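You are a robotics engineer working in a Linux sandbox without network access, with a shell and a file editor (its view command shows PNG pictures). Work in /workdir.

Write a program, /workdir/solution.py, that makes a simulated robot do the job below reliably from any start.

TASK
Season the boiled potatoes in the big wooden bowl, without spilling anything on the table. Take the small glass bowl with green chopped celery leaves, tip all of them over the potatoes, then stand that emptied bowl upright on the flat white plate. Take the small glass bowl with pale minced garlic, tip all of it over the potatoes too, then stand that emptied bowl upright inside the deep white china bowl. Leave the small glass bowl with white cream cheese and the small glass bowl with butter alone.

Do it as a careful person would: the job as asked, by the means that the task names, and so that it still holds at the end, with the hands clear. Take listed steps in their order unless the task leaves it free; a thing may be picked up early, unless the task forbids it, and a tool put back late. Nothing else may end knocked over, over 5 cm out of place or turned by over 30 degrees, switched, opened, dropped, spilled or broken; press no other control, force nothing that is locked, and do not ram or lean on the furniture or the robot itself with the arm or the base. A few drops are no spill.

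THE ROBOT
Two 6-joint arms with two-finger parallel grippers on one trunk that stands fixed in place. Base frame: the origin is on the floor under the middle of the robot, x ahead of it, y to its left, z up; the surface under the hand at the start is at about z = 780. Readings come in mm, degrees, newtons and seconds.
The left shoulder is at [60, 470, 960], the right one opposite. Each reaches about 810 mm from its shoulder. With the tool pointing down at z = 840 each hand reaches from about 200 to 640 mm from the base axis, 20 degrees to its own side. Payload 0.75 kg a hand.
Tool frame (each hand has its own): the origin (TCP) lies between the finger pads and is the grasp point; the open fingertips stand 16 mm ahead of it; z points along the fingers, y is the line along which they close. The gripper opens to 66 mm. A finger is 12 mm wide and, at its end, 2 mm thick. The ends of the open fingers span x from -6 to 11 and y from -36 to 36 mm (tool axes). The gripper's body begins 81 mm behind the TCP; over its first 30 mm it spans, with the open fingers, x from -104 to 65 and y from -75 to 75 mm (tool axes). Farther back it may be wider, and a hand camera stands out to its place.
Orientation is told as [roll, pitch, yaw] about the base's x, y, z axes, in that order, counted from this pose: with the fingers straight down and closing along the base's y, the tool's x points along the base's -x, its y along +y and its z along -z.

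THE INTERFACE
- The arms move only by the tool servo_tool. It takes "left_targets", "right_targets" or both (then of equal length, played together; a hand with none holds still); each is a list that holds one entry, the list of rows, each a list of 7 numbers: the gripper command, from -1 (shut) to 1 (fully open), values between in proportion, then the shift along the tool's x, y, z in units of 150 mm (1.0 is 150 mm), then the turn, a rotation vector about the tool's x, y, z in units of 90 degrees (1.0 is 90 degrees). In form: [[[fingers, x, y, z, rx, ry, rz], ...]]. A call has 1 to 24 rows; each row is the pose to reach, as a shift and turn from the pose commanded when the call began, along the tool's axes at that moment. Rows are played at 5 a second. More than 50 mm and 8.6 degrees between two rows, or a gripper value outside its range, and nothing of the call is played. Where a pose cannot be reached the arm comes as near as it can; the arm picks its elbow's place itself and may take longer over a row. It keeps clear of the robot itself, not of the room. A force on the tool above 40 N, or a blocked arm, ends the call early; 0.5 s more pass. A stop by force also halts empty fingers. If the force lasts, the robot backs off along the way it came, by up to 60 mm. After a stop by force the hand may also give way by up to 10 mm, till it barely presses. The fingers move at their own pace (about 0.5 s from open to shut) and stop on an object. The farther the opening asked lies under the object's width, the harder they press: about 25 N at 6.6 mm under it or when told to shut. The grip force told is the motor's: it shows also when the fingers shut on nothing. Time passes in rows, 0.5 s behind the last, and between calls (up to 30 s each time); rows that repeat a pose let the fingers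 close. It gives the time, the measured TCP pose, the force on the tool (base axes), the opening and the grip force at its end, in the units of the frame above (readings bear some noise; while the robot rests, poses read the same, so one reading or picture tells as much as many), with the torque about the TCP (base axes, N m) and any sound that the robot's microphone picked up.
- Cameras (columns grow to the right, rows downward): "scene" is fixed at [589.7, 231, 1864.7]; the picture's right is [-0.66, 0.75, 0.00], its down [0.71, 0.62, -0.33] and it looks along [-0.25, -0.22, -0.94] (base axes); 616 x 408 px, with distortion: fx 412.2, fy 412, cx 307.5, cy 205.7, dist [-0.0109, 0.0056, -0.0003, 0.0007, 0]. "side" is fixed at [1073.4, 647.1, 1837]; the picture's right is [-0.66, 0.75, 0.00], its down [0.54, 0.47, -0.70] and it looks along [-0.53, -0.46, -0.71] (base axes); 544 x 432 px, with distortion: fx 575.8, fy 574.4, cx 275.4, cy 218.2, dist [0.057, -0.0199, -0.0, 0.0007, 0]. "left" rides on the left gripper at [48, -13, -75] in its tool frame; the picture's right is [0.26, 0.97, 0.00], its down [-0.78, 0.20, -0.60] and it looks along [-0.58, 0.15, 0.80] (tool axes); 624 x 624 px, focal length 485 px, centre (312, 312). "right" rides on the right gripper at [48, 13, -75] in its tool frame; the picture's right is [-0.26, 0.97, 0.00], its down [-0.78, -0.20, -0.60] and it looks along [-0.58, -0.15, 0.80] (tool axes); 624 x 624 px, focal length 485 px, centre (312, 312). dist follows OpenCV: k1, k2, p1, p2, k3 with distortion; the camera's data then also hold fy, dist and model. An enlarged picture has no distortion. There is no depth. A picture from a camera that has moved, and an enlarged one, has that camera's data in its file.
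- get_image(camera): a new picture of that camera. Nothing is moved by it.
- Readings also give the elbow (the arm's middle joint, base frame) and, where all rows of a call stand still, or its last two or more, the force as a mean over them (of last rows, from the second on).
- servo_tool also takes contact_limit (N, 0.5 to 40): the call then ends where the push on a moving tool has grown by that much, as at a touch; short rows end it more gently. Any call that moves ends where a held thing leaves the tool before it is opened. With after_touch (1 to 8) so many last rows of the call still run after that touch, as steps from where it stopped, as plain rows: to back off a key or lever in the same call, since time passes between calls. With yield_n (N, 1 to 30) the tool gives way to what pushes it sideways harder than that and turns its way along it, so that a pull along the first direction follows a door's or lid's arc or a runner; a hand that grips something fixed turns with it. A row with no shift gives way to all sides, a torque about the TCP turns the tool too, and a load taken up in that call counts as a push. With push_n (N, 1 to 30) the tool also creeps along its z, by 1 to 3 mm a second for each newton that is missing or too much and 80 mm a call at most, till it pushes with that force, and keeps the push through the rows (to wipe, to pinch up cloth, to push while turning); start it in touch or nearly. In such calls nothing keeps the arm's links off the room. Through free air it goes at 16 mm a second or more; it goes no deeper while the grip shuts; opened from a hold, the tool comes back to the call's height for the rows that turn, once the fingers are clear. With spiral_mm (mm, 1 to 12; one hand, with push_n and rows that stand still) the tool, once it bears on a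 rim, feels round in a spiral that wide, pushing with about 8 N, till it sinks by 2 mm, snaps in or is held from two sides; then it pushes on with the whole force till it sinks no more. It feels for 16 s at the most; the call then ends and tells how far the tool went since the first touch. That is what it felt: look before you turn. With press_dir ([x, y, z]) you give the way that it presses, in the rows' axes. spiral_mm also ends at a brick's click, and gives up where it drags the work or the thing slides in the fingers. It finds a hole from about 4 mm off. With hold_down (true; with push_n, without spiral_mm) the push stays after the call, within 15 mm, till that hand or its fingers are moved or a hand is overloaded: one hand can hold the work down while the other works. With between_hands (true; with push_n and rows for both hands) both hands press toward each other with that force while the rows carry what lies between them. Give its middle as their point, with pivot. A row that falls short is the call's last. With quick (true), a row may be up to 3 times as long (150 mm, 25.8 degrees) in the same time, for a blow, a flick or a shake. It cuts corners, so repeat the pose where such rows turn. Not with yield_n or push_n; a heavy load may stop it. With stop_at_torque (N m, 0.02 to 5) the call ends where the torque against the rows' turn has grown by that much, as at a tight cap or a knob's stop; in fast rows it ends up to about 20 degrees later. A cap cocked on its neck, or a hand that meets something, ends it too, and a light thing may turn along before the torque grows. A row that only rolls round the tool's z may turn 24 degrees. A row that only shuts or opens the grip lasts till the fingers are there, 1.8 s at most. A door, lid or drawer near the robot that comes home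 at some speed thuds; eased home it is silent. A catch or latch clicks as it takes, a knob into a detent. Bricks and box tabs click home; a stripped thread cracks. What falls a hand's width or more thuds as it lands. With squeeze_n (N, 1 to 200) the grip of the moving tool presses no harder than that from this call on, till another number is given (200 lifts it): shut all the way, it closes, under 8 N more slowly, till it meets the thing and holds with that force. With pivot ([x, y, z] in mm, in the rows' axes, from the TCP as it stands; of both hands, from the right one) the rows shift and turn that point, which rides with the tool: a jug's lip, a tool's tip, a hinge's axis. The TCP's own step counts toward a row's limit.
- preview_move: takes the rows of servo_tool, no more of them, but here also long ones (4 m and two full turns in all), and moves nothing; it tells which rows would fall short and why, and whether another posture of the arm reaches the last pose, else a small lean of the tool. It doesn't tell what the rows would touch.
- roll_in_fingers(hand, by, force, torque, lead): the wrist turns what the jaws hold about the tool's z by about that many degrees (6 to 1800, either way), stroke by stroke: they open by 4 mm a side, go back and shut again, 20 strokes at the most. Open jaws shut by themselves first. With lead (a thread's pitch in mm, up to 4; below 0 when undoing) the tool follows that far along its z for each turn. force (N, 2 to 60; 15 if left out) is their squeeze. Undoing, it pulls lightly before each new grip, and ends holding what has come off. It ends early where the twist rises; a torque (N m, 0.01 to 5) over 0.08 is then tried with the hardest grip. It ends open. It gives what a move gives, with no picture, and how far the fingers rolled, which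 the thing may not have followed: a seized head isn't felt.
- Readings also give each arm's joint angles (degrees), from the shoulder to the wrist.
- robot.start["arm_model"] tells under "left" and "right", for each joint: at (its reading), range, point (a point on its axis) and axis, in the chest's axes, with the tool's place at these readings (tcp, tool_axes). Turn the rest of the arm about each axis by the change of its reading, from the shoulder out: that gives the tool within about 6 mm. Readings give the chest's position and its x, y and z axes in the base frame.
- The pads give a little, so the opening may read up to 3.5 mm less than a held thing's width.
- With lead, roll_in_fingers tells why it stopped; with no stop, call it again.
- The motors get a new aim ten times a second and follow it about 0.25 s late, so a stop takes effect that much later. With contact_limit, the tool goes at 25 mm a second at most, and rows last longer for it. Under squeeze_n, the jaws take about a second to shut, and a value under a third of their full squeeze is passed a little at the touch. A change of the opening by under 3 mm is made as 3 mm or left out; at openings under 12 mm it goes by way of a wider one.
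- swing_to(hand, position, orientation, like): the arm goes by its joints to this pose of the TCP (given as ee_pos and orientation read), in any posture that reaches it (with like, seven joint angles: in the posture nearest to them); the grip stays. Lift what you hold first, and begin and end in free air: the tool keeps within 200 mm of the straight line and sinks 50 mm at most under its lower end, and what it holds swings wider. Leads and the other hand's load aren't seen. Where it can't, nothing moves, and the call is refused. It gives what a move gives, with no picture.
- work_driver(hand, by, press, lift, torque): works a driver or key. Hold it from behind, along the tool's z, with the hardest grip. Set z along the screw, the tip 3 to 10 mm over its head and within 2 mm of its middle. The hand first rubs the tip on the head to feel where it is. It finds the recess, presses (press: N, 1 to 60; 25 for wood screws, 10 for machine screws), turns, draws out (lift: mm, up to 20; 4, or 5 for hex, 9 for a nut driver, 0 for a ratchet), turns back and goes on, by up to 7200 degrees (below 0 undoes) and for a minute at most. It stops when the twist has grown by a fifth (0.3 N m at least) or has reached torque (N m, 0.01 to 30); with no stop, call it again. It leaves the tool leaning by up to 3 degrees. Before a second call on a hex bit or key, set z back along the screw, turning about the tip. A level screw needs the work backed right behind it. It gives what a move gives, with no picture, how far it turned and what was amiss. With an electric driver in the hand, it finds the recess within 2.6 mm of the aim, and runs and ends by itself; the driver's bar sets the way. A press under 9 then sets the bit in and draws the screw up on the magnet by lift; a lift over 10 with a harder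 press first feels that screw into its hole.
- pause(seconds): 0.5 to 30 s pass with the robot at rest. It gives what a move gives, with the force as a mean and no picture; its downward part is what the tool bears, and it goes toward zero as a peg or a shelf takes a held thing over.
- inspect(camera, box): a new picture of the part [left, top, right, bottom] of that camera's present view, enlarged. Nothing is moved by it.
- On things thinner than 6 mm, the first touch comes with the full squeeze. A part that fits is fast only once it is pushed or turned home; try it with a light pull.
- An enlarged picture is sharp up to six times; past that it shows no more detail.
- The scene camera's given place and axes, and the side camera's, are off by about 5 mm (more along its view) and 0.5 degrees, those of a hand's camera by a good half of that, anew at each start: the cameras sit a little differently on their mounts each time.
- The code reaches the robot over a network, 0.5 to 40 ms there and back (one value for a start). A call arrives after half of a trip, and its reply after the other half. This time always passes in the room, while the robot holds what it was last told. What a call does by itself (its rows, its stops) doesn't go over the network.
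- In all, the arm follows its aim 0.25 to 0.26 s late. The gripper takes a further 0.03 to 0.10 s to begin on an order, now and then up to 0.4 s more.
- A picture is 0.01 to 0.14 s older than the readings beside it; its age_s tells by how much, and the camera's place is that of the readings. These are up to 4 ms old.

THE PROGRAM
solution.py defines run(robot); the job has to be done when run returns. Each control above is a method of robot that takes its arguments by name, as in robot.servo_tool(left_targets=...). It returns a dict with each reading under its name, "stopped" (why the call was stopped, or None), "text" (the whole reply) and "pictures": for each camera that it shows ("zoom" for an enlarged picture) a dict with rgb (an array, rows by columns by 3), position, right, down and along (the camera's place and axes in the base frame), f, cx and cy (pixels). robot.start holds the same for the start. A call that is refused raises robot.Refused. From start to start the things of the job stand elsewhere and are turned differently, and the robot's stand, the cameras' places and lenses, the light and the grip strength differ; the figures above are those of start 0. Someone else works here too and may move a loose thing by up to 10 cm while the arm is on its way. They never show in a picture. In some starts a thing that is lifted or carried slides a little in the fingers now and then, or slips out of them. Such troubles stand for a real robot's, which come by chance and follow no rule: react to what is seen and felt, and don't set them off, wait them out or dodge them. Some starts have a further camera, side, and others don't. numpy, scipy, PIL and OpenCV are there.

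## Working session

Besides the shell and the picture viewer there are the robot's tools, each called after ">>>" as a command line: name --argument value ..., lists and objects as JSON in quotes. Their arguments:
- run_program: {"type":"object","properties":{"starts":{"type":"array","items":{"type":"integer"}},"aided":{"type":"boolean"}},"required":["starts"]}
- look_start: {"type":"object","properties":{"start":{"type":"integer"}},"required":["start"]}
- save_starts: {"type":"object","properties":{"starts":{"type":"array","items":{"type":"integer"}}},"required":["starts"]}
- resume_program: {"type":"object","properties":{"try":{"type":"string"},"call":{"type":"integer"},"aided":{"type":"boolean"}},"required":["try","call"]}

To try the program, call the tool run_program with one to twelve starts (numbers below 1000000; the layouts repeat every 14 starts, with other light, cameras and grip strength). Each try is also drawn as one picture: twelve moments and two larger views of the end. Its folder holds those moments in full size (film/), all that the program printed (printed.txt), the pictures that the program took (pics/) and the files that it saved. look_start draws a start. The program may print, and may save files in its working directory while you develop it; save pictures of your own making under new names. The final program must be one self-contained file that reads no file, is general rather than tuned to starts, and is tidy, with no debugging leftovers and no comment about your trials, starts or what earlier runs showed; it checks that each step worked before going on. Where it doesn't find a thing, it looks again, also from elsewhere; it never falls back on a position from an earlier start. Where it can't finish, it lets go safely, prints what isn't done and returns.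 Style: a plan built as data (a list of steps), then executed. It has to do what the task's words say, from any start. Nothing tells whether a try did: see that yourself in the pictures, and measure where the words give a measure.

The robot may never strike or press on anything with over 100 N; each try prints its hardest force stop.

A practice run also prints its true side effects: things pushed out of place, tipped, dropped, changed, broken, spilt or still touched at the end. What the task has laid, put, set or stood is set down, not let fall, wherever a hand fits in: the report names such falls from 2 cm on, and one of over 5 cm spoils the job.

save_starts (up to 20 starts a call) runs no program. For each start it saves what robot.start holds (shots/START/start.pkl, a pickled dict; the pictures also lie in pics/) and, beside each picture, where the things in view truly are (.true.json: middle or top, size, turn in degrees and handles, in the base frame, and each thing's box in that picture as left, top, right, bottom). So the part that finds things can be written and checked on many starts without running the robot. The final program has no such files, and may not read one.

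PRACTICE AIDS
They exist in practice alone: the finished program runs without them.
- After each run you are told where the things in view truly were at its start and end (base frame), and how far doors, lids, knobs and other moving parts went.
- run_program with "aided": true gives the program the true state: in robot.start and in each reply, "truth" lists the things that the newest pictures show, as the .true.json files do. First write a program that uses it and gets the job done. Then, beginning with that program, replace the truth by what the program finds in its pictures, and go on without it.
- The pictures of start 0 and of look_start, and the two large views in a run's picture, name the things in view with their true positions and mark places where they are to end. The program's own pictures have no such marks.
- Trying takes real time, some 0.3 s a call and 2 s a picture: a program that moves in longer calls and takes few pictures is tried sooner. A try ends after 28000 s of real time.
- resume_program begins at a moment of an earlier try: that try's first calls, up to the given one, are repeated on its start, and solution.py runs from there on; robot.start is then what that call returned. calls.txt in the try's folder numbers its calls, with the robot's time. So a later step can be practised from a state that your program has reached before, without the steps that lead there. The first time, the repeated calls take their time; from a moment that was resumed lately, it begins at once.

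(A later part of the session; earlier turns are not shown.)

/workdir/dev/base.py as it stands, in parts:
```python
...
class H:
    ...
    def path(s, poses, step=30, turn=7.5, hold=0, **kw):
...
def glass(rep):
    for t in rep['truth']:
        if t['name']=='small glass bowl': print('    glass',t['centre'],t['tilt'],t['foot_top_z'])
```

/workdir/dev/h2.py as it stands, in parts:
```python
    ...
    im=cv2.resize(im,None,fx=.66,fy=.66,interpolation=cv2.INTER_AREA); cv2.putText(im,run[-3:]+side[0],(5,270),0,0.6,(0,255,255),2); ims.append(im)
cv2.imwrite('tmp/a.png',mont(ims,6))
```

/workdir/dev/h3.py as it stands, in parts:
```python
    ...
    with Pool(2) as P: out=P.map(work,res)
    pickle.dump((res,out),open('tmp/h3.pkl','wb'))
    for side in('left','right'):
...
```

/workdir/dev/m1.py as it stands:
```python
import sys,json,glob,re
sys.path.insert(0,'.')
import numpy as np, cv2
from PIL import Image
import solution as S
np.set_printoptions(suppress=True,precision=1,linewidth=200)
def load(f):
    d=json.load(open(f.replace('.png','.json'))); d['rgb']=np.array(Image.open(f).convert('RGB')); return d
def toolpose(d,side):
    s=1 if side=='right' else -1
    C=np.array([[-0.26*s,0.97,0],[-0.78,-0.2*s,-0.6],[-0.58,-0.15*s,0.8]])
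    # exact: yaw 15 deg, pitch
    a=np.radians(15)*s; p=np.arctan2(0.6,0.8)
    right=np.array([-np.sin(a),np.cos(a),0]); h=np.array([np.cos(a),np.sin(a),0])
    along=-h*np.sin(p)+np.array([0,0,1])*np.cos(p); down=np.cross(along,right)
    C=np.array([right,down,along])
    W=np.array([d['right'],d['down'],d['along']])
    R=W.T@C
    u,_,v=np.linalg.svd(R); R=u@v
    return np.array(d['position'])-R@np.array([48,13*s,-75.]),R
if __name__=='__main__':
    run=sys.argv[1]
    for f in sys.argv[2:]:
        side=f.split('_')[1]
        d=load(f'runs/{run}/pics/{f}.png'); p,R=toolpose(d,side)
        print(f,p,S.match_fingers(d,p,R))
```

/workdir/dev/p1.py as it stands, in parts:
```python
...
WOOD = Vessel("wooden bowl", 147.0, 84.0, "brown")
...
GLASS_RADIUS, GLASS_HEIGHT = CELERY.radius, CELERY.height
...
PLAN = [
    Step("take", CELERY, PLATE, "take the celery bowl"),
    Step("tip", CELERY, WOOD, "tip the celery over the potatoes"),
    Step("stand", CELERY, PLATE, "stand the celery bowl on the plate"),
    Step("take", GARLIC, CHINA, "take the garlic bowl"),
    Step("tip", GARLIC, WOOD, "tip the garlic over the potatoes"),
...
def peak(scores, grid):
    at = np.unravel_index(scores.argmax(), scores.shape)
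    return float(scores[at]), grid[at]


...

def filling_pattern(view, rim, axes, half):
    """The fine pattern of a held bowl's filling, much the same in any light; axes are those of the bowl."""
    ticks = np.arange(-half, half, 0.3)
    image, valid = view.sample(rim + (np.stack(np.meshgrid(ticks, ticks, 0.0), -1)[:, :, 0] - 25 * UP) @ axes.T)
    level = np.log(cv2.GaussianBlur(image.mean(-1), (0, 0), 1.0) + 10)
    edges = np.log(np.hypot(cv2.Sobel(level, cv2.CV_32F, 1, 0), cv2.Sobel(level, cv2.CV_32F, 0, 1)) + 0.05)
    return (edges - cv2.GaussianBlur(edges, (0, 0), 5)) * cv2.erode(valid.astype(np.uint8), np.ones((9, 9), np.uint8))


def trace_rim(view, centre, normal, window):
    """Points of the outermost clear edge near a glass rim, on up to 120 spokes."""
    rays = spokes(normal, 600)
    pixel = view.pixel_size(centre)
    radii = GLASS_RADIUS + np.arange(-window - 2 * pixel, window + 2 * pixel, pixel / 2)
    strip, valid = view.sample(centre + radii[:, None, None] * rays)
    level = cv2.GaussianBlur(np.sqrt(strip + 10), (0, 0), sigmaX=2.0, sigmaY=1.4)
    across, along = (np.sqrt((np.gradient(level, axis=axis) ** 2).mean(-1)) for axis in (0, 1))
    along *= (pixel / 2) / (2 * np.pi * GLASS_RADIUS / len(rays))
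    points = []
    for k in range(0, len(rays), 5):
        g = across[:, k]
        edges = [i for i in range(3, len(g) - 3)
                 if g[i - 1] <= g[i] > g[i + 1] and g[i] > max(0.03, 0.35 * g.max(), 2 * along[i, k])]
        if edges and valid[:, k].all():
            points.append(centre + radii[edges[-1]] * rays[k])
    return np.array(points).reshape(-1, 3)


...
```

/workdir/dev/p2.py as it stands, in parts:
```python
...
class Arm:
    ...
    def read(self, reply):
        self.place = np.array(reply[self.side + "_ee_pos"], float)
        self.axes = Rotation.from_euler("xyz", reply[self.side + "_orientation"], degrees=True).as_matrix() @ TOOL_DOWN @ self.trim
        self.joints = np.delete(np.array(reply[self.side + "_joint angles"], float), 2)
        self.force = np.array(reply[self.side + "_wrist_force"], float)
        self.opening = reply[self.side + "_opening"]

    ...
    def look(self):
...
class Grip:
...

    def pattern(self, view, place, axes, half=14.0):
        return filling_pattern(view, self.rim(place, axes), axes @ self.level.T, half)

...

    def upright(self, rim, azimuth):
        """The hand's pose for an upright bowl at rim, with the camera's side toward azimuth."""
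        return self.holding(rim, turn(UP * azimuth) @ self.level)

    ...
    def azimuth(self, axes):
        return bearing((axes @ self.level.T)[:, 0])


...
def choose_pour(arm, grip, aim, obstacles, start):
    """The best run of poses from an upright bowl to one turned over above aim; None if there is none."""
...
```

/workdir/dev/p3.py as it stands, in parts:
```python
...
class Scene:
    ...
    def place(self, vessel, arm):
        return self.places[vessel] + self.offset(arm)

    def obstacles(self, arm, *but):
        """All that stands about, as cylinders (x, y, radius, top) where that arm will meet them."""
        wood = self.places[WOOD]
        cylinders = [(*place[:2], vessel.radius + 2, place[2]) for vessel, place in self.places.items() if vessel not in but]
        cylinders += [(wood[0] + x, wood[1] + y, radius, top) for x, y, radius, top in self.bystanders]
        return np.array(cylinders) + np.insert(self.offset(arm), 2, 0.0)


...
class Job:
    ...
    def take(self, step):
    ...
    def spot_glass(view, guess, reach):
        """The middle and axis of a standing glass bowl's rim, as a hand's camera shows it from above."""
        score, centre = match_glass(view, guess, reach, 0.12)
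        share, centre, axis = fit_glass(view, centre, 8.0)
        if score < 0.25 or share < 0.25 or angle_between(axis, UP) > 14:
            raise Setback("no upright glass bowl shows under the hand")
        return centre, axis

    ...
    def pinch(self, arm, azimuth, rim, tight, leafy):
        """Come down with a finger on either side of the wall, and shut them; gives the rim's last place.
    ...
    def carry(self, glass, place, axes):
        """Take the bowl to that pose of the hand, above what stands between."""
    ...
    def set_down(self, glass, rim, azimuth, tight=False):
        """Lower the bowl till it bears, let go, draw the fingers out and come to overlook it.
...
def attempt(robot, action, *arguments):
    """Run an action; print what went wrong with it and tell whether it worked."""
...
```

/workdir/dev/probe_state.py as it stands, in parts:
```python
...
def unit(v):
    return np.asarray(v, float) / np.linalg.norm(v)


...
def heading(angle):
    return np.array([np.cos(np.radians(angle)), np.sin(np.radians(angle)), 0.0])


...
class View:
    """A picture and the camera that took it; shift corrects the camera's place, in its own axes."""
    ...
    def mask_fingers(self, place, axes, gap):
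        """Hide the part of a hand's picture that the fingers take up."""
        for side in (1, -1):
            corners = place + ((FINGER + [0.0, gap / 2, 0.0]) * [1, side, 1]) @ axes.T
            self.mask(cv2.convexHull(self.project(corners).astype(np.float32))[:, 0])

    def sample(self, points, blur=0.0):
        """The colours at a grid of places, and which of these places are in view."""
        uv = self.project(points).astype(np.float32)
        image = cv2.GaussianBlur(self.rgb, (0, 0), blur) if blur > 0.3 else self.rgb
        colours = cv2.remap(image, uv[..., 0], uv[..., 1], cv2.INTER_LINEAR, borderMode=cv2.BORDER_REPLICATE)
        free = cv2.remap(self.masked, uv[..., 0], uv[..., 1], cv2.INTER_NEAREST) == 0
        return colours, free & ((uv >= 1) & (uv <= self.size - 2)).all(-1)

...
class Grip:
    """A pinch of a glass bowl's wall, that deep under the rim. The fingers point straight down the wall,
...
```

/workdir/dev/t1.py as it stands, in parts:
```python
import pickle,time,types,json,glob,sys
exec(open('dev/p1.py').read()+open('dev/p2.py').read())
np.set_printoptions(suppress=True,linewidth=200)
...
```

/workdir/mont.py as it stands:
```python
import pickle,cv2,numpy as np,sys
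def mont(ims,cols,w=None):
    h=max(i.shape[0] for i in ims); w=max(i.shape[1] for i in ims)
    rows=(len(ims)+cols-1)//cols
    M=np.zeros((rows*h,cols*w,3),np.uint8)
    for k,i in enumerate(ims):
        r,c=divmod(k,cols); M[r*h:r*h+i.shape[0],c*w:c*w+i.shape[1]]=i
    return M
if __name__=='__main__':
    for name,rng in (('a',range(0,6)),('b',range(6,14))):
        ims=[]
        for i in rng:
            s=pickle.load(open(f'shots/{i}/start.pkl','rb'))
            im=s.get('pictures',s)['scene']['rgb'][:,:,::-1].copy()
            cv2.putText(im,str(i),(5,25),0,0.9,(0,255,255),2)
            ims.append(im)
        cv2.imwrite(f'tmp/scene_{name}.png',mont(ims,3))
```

```bash
cd /workdir && cat > dev/h4.py <<'E'
import sys,os,pickle; sys.path.insert(0,'dev')
from m1 import *
from mont import mont
turn,spokes,UP=S.turn,S.spokes,S.UP
res=pickle.load(open('tmp/h3.pkl','rb'))[0]
depths=np.arange(-25,25.01,0.25)
def strip(v,p,R,sense):
    g=S.Grip(sense,0.0)
    e1=S.unit((S.PAD-g.centre)); e1=S.unit(e1-(e1@g.axis)*g.axis); e2=np.array([1.,0,0])
    a=np.radians(np.arange(25,150,0.5))
    ring=g.centre+41.5*(np.outer(np.cos(a),e1)+np.outer(np.sin(a),e2))
    return v.sample(p+(ring[None]-depths[:,None,None]*UP)@R.T)
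ims=[]
for run,side,sh,fs in res:
    if not run[5:8] in sys.argv[2:]: continue
    d=load(fs[int(sys.argv[1])]); p,R=toolpose(d,side); v=S.View(d,sh); v.mask_fingers(p,R,2.8)
    im,ok=strip(v,p,R,1 if side=='right' else -1)
    im=(255*(im[:,:,::-1]/255.)**0.8).astype(np.uint8).copy(); im[~ok]//=3; im[~ok,0]=120
    for z in(-20,-10,0,10,20): im[int((z+25)*4),::6]=(0,0,255)
    cv2.putText(im,run[-3:]+side[0],(5,195),0,0.6,(0,255,255),2); ims.append(im)
cv2.imwrite('tmp/a.png',mont(ims,6))
E
python3 dev/h4.py 2 097 094
```

```text
(no output)
```

View /workdir/tmp/a.png

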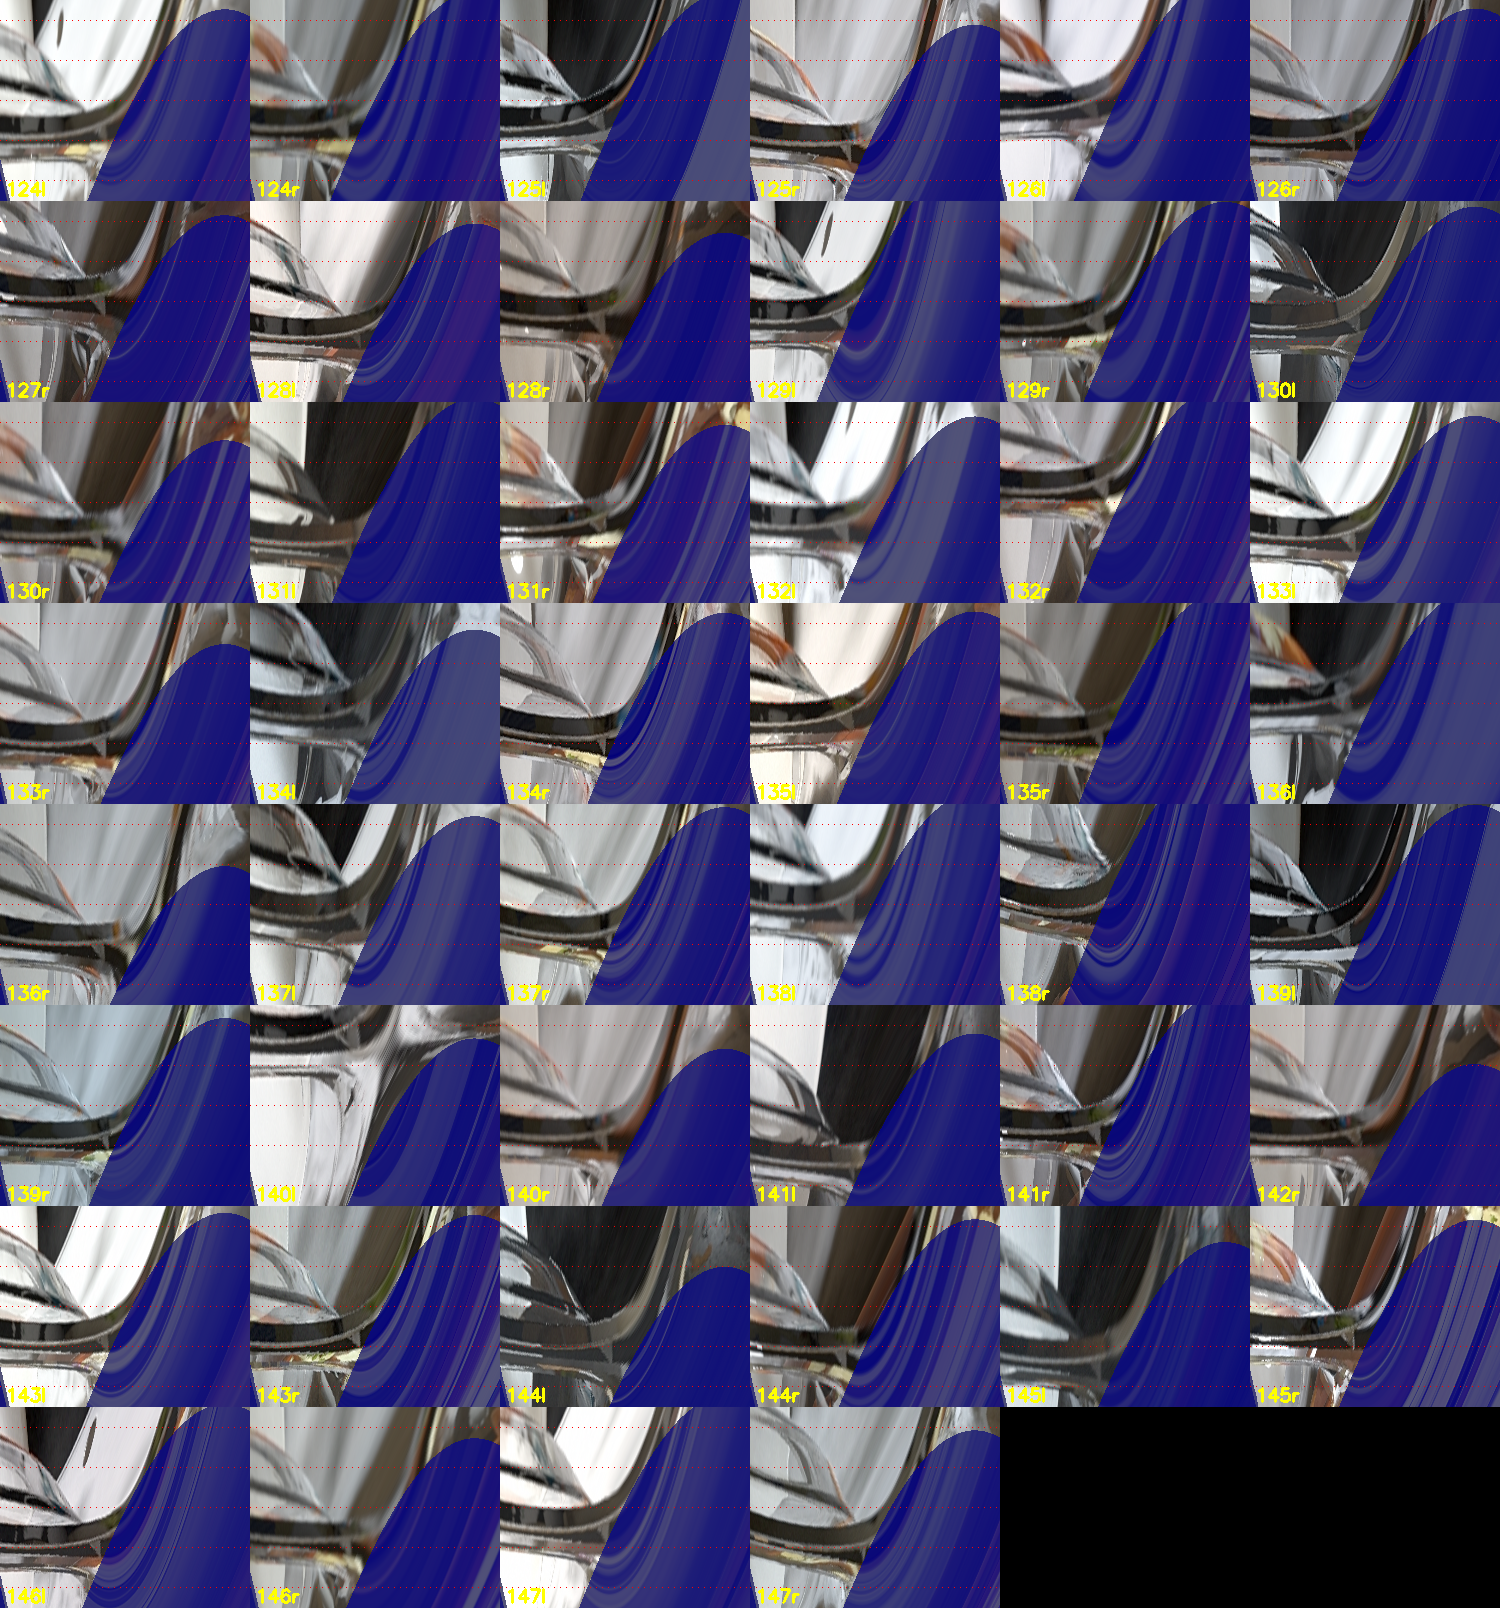

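```bash
cd /workdir && cat > dev/h5.py <<'E'
import sys,os,pickle; sys.path.insert(0,'dev')
from m1 import *
from mont import mont
turn,spokes,UP=S.turn,S.spokes,S.UP
res=pickle.load(open('tmp/h3.pkl','rb'))[0]
depths=np.arange(-34,34.01,0.25)
def strip(v,p,R,sense):
    g=S.Grip(sense,0.0)
    a=np.arange(26,64,0.35)
    ring=np.array([S.heading(-sense*(90-x)) for x in a])*41.5@g.level+g.centre
    return v.sample(p+(ring[None]-depths[:,None,None]*UP)@R.T)
out=[]
for run,side,sh,fs in res:
    O=[]
    for f in fs:
        d=load(f); p,R=toolpose(d,side); v=S.View(d,sh)
        O.append(strip(v,p,R,1 if side=='right' else -1))
    out.append(O)
pickle.dump(out,open('tmp/h5.pkl','wb'))
E
python3 dev/h5.py; cat > dev/h6.py <<'E'
import sys,os,pickle; sys.path.insert(0,'dev')
from m1 import *
from mont import mont
res=pickle.load(open('tmp/h3.pkl','rb'))[0]; out=pickle.load(open('tmp/h5.pkl','rb'))
depths=np.arange(-34,34.01,0.25)
def meas(im,ok):
    level=np.log(cv2.GaussianBlur(im.mean(-1),(0,0),sigmaX=4,sigmaY=1.0)+12)
    across,along=np.abs(np.gradient(level,axis=0)),np.abs(np.gradient(level,axis=1))
    prof=(np.clip(across-4*along,0,0.03)/0.03).mean(1)
    k=np.r_[-0.7*np.ones(32),np.ones(52),np.zeros(32)]/52
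    sc=np.convolve(prof,k,'same')
    return depths[sc.argmax()],sc.max(),prof
M=[[meas(*o) for o in O] for O in out]
for side in('left','right'):
    print(side,' '.join('%s:%s'%(r[0][-3:],'/'.join('%.0f'%o[0] for o in O)) for r,O in zip(res,M) if r[1]==side))
    print(np.percentile([[100*o[1] for o in O] for r,O in zip(res,M) if r[1]==side],[0,5,50],axis=0))
ims=[]
for r,O,m in zip(res,out,M):
    if r[0][5:8] not in sys.argv[1:]: continue
    row=[]
    for (im,ok),(z,s,_) in zip(O,m):
        im=(255*(im[:,:,::-1]/255.)**0.7).astype(np.uint8).copy(); im[int((z+34)*4),::3]=(0,0,255); row.append(cv2.resize(im,(70,240),interpolation=cv2.INTER_AREA))
    im=np.hstack(row+[np.zeros((240,4,3),np.uint8)]); cv2.putText(im,r[0][-3:]+r[1][0],(5,235),0,0.6,(0,255,255),2); ims.append(im)
cv2.imwrite('tmp/a.png',mont(ims,6))
E
python3 dev/h6.py 097
```

```text
left 100:9/10/13 101:5/8/8 102:3/2/2 103:6/6/9 104:8/8/8 105:8/8/9 106:9/4/6 107:6/-1/2 108:4/4/3 109:7/7/9 110:8/8/9 111:10/10/11 112:6/6/8 113:13/16/14 114:8/8/9 115:7/7/4 116:8/8/8 117:8/9/10 118:8/8/9 119:8/8/12 120:8/10/10 121:7/7/8 122:5/5/6 123:7/5/10 124:8/9/10 125:7/7/8 126:3/4/4 128:8/8/10 129:6/6/6 130:6/6/7 131:11/10/11 132:6/6/8 133:10/10/10 134:9/3/4 135:6/5/6 136:2/1/2 137:3/4/6 138:10/5/4 139:10/8/11 140:8/4/-13 141:12/13/14 143:8/9/10 144:10/10/11 145:13/14/14 146:10/10/10 147:10/10/6
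[[32.  32.6 43.6]
 [35.9 33.5 46.8]
 [45.2 40.9 57.2]]
right 100:9/10/9 101:8/11/8 102:12/6/28 103:10/10/10 104:9/10/10 105:7/7/7 106:14/8/6 107:7/2/13 108:10/8/14 109:6/7/7 110:10/7/4 111:9/-1/28 112:6/6/7 113:12/8/-14 114:8/9/8 115:9/14/12 116:10/11/10 117:6/7/3 118:6/7/8 119:8/6/14 120:10/5/6 121:10/10/10 122:10/10/10 123:11/12/12 124:9/8/8 125:11/11/11 126:10/11/10 127:8/8/0 128:12/9/6 129:11/10/8 130:8/9/9 131:8/7/7 132:7/4/-2 133:10/11/11 134:4/6/8 135:9/9/8 136:10/10/10 137:10/8/8 138:8/3/2 139:8/9/9 140:7/8/9 141:10/7/7 142:8/9/9 143:9/10/10 144:11/11/11 145:8/8/8 146:8/9/8 147:11/6/10
[[29.5 40.2  2. ]
 [36.8 44.5  3.1]
 [47.1 48.7 55.4]]
```

View /workdir/tmp/a.png

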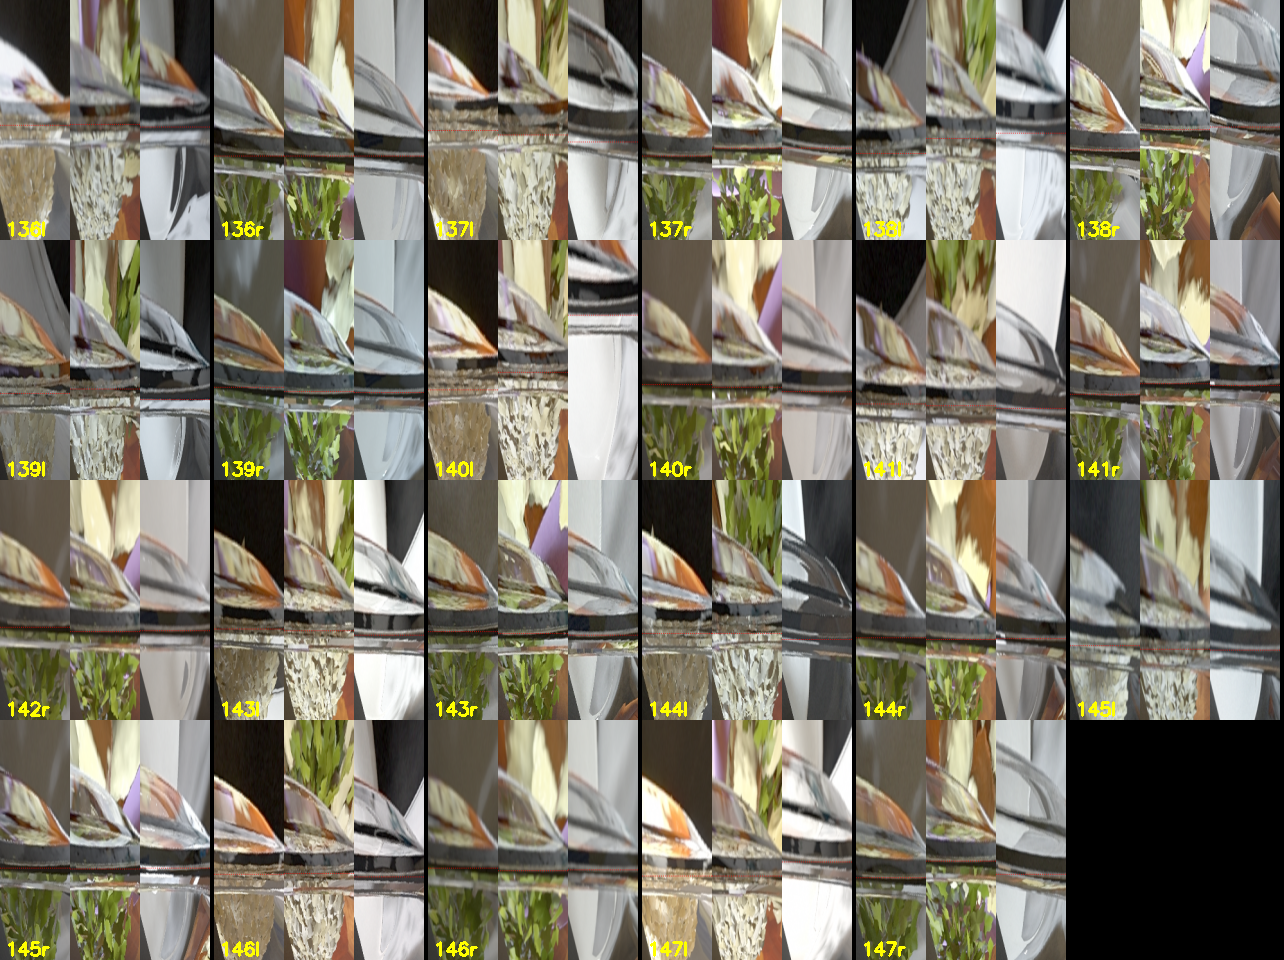

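```bash
cd /workdir && cp dev/probe_state.py solution.py && sed -i '$d' solution.py && sed -n 68,78p runs/097_start140/calls.txt | tr '\n' ';'
```

```text
68 120.0 s servo_tool;69 120.0 s get_image;70 120.1 s get_image;71 125.5 s servo_tool;72 130.9 s servo_tool;73 134.0 s servo_tool;74 136.3 s servo_tool;75 141.7 s servo_tool;76 146.8 s servo_tool;77 150.2 s servo_tool;78 150.2 s get_image;
```

>>> resume_program --try "097_start140" --call 72 --aided true

```text
start 140: the program ran to its end; ended at 131 s after 1 calls; force stops 0; side effects: garlic bowl tipped; garlic bowl is still touched; picture: runs/108_start140/film.png
truly, at the start (base frame, mm): small glass bowl middle [550.0, -230.0, 801.0], turned -90.0 degrees; wooden bowl middle [530.0, 0.0, 822.0], turned -90.0 degrees; side plate middle [388.0, -296.0, 790.0], turned 93.0 degrees; small glass bowl middle [541.0, 316.0, 801.0], turned -7.0 degrees; serving dish middle [371.0, 265.0, 814.0], turned 61.0 degrees; serving spoon middle [434.0, -4.0, 845.0], turned -134.0 degrees; potato piece middle [487.0, -59.0, 800.0], turned -90.0 degrees; potato piece middle [481.0, -2.0, 815.0], turned -97.0 degrees; potato piece middle [457.0, 11.0, 798.0], turned -89.0 degrees; potato piece middle [473.0, -19.0, 798.0], turned -93.0 degrees; potato piece middle [509.0, -40.0, 814.0], turned -89.0 degrees; potato piece middle [504.0, -75.0, 801.0], turned -92.0 degrees; potato piece middle [520.0, 45.0, 814.0], turned -86.0 degrees; potato piece middle [494.0, -38.0, 794.0], turned -98.0 degrees; potato piece middle [531.0, -61.0, 814.0], turned -83.0 degrees; potato piece middle [498.0, -21.0, 794.0], turned -89.0 degrees
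truly, at the end (base frame, mm): small glass bowl middle [381.0, -285.0, 807.0], turned -64.0 degrees; wooden bowl middle [530.0, 0.0, 822.0], turned -90.0 degrees; side plate middle [388.0, -296.0, 790.0], turned 93.0 degrees; small glass bowl middle [530.0, -21.0, 971.0], turned -121.0 degrees; serving dish middle [371.0, 265.0, 814.0], turned 61.0 degrees; serving spoon middle [434.0, -4.0, 845.0], turned -134.0 degrees; potato piece middle [520.0, 45.0, 814.0], turned -86.0 degrees; potato piece middle [546.0, 2.0, 813.0], turned -90.0 degrees; potato piece middle [569.0, 48.0, 817.0], turned -81.0 degrees; potato piece middle [513.0, 0.0, 811.0], turned -85.0 degrees; potato piece middle [574.0, 9.0, 819.0], turned -89.0 degrees; potato piece middle [481.0, -2.0, 815.0], turned -97.0 degrees; potato piece middle [534.0, 22.0, 809.0], turned -97.0 degrees; potato piece middle [558.0, -22.0, 815.0], turned -89.0 degrees; potato piece middle [509.0, -40.0, 814.0], turned -89.0 degrees; potato piece middle [541.0, -38.0, 814.0], turned -91.0 degrees
truly, parts that move: kitchen scale tare button slides from 0 (shut) to 2 (open) mm: -0 at the start, -0 to -0 on the way, -0 at the end
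PROBE [518.8  19.4 992.1] gap 2.5 F [-8.9  5.2  4.8] in tool [-2.  31.8 34.5] [530.0, -21.0, 971.0] 121 [([371.0, 265.0, 814.0], 0)]
```

>>> resume_program --try "097_start140" --call 74 --aided true

```text
start 140: the program ran to its end; ended at 136 s after 1 calls; force stops 0; side effects: garlic bowl tipped; garlic bowl is still touched; picture: runs/109_start140/film.png
truly, at the start (base frame, mm): small glass bowl middle [550.0, -230.0, 801.0], turned -90.0 degrees; wooden bowl middle [530.0, 0.0, 822.0], turned -90.0 degrees; side plate middle [388.0, -296.0, 790.0], turned 93.0 degrees; small glass bowl middle [541.0, 316.0, 801.0], turned -7.0 degrees; serving dish middle [371.0, 265.0, 814.0], turned 61.0 degrees; serving spoon middle [434.0, -4.0, 845.0], turned -134.0 degrees; potato piece middle [487.0, -59.0, 800.0], turned -90.0 degrees; potato piece middle [481.0, -2.0, 815.0], turned -97.0 degrees; potato piece middle [457.0, 11.0, 798.0], turned -89.0 degrees; potato piece middle [473.0, -19.0, 798.0], turned -93.0 degrees; potato piece middle [509.0, -40.0, 814.0], turned -89.0 degrees; potato piece middle [504.0, -75.0, 801.0], turned -92.0 degrees; potato piece middle [520.0, 45.0, 814.0], turned -86.0 degrees; potato piece middle [494.0, -38.0, 794.0], turned -98.0 degrees; potato piece middle [531.0, -61.0, 814.0], turned -83.0 degrees; potato piece middle [498.0, -21.0, 794.0], turned -89.0 degrees
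truly, at the end (base frame, mm): small glass bowl middle [381.0, -285.0, 807.0], turned -64.0 degrees; wooden bowl middle [530.0, 0.0, 822.0], turned -90.0 degrees; side plate middle [388.0, -296.0, 790.0], turned 93.0 degrees; small glass bowl middle [537.0, -8.0, 1044.0], turned -46.0 degrees; serving dish middle [371.0, 265.0, 814.0], turned 61.0 degrees; serving spoon middle [434.0, -4.0, 845.0], turned -134.0 degrees; potato piece middle [481.0, -2.0, 814.0], turned -97.0 degrees; potato piece middle [520.0, 45.0, 814.0], turned -86.0 degrees; potato piece middle [513.0, 0.0, 811.0], turned -85.0 degrees; potato piece middle [546.0, 2.0, 813.0], turned -90.0 degrees; potato piece middle [569.0, 48.0, 816.0], turned -81.0 degrees; potato piece middle [509.0, -40.0, 813.0], turned -89.0 degrees; potato piece middle [534.0, 22.0, 809.0], turned -97.0 degrees; potato piece middle [574.0, 9.0, 819.0], turned -89.0 degrees; potato piece middle [540.0, -38.0, 814.0], turned -91.0 degrees; potato piece middle [558.0, -22.0, 815.0], turned -89.0 degrees
PROBE [ 495.1   19.3 1038.5] gap 2.5 F [ 2.3 -0.5 -2.7] in tool [-2.4 36.1 34.9] [537.0, -8.0, 1044.0] 136 [([371.0, 265.0, 814.0], 0)]
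```

```bash
cd /workdir && python3 - <<'E'
s=open('dev/p1.py').read()
a=s.index('def filling_pattern('); b=s.index('def trace_rim(')
s=s[:a]+'''def match_held_rim(view, arc, way):
    """Score of a held glass bowl's rim, and how far along that way from the given arc it shows.
    From so close by, the rim is a broad band of parallel edges with none on its inner side."""
    shifts = np.arange(-34, 34, 0.25)
    strip, _ = view.sample(arc + shifts[:, None, None] * way)
    level = np.log(cv2.GaussianBlur(strip.mean(-1), (0, 0), sigmaX=4.0, sigmaY=1.0) + 12)
    across, along = (np.abs(np.gradient(level, axis=axis)) for axis in (0, 1))
    edges = np.clip((across - 4 * along) / 0.03, 0, 1).mean(1)
    return peak(np.convolve(edges, np.repeat([-0.7, 1.0, 0.0], [32, 52, 32]) / 52, "same"), shifts)


'''+s[b:]
open('dev/p1.py','w').write(s)
s=open('dev/p2.py').read()
a=s.index('    def pattern(self, view'); b=s.index('    def upright(self, rim, azimuth):')
s=s[:a]+'''    def seen_depth(self, view, place, axes):
        """The depth of the pinch as a hand's picture shows it; None if the rim doesn't show."""
        arc = (GLASS_RADIUS - 2) * np.array([heading(-self.sense * angle) for angle in np.arange(64, 26, -0.35)])
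        arc = self.rim(place, axes) + arc @ self.level @ axes.T
        score, depth = match_held_rim(view, arc + self.depth * axes[:, 2], -axes[:, 2])
        return depth if score > 0.2 else None

'''+s[b:]
open('dev/p2.py','w').write(s)
E
cat > dev/x1.py <<'E'


def run(robot):
    global SQUEEZE
    job=Job(robot)
    def meas(b): return b.grip.seen_depth(b.arm.look(),*b.arm.pose)
    for step in (PLAN[3],PLAN[0]):
        out=[]; glass=step.glass; bowl=job.bowls[glass]
        try:
            for k,sq in enumerate((16.,8.,200.,16.,8.,200.)):
                SQUEEZE=sq
                if k==0:
                    job.take(step); arm=bowl.arm; az=bowl.grip.azimuth(arm.axes); home=bowl.origin
                    poses=choose_pour(arm,bowl.grip,job.scene.place(WOOD,arm),job.scene.obstacles(arm,glass),arm.pose)
                else:
                    rim,_=job.spot_glass(arm.look(),home,30)
                    rim=job.pinch(arm,az,rim,False,glass.leafy); bowl.grip=Grip(arm.sense,rim[2]-arm.place[2]); home=rim
                a=meas(bowl); d0=bowl.grip.depth
                job.carry(glass,*poses[0]); b=meas(bowl); bowl.grip=Grip(arm.sense,d0+b-a)
                job.carry(glass,*bowl.grip.upright(home+70*UP,az)); c=meas(bowl); bowl.grip=Grip(arm.sense,d0+c-a)
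                out.append('%d:%.0f/%+.0f/%+.0f'%(sq,a,b-a,c-b))
                job.set_down(glass,home,az)
        except Exception as e:
            out.append('%d:FAIL %s'%(SQUEEZE,str(e)[:60])); attempt(robot,job.recover)
        print(glass.name[:3],' '.join(out))
        attempt(robot,job.clear_hands)
E
cat dev/p1.py dev/p2.py dev/p3.py | sed 's/^        bowl.pattern = .*//' > solution.py; cat dev/x1.py >> solution.py; python3 -c "import solution"
```

```text
(no output)
```

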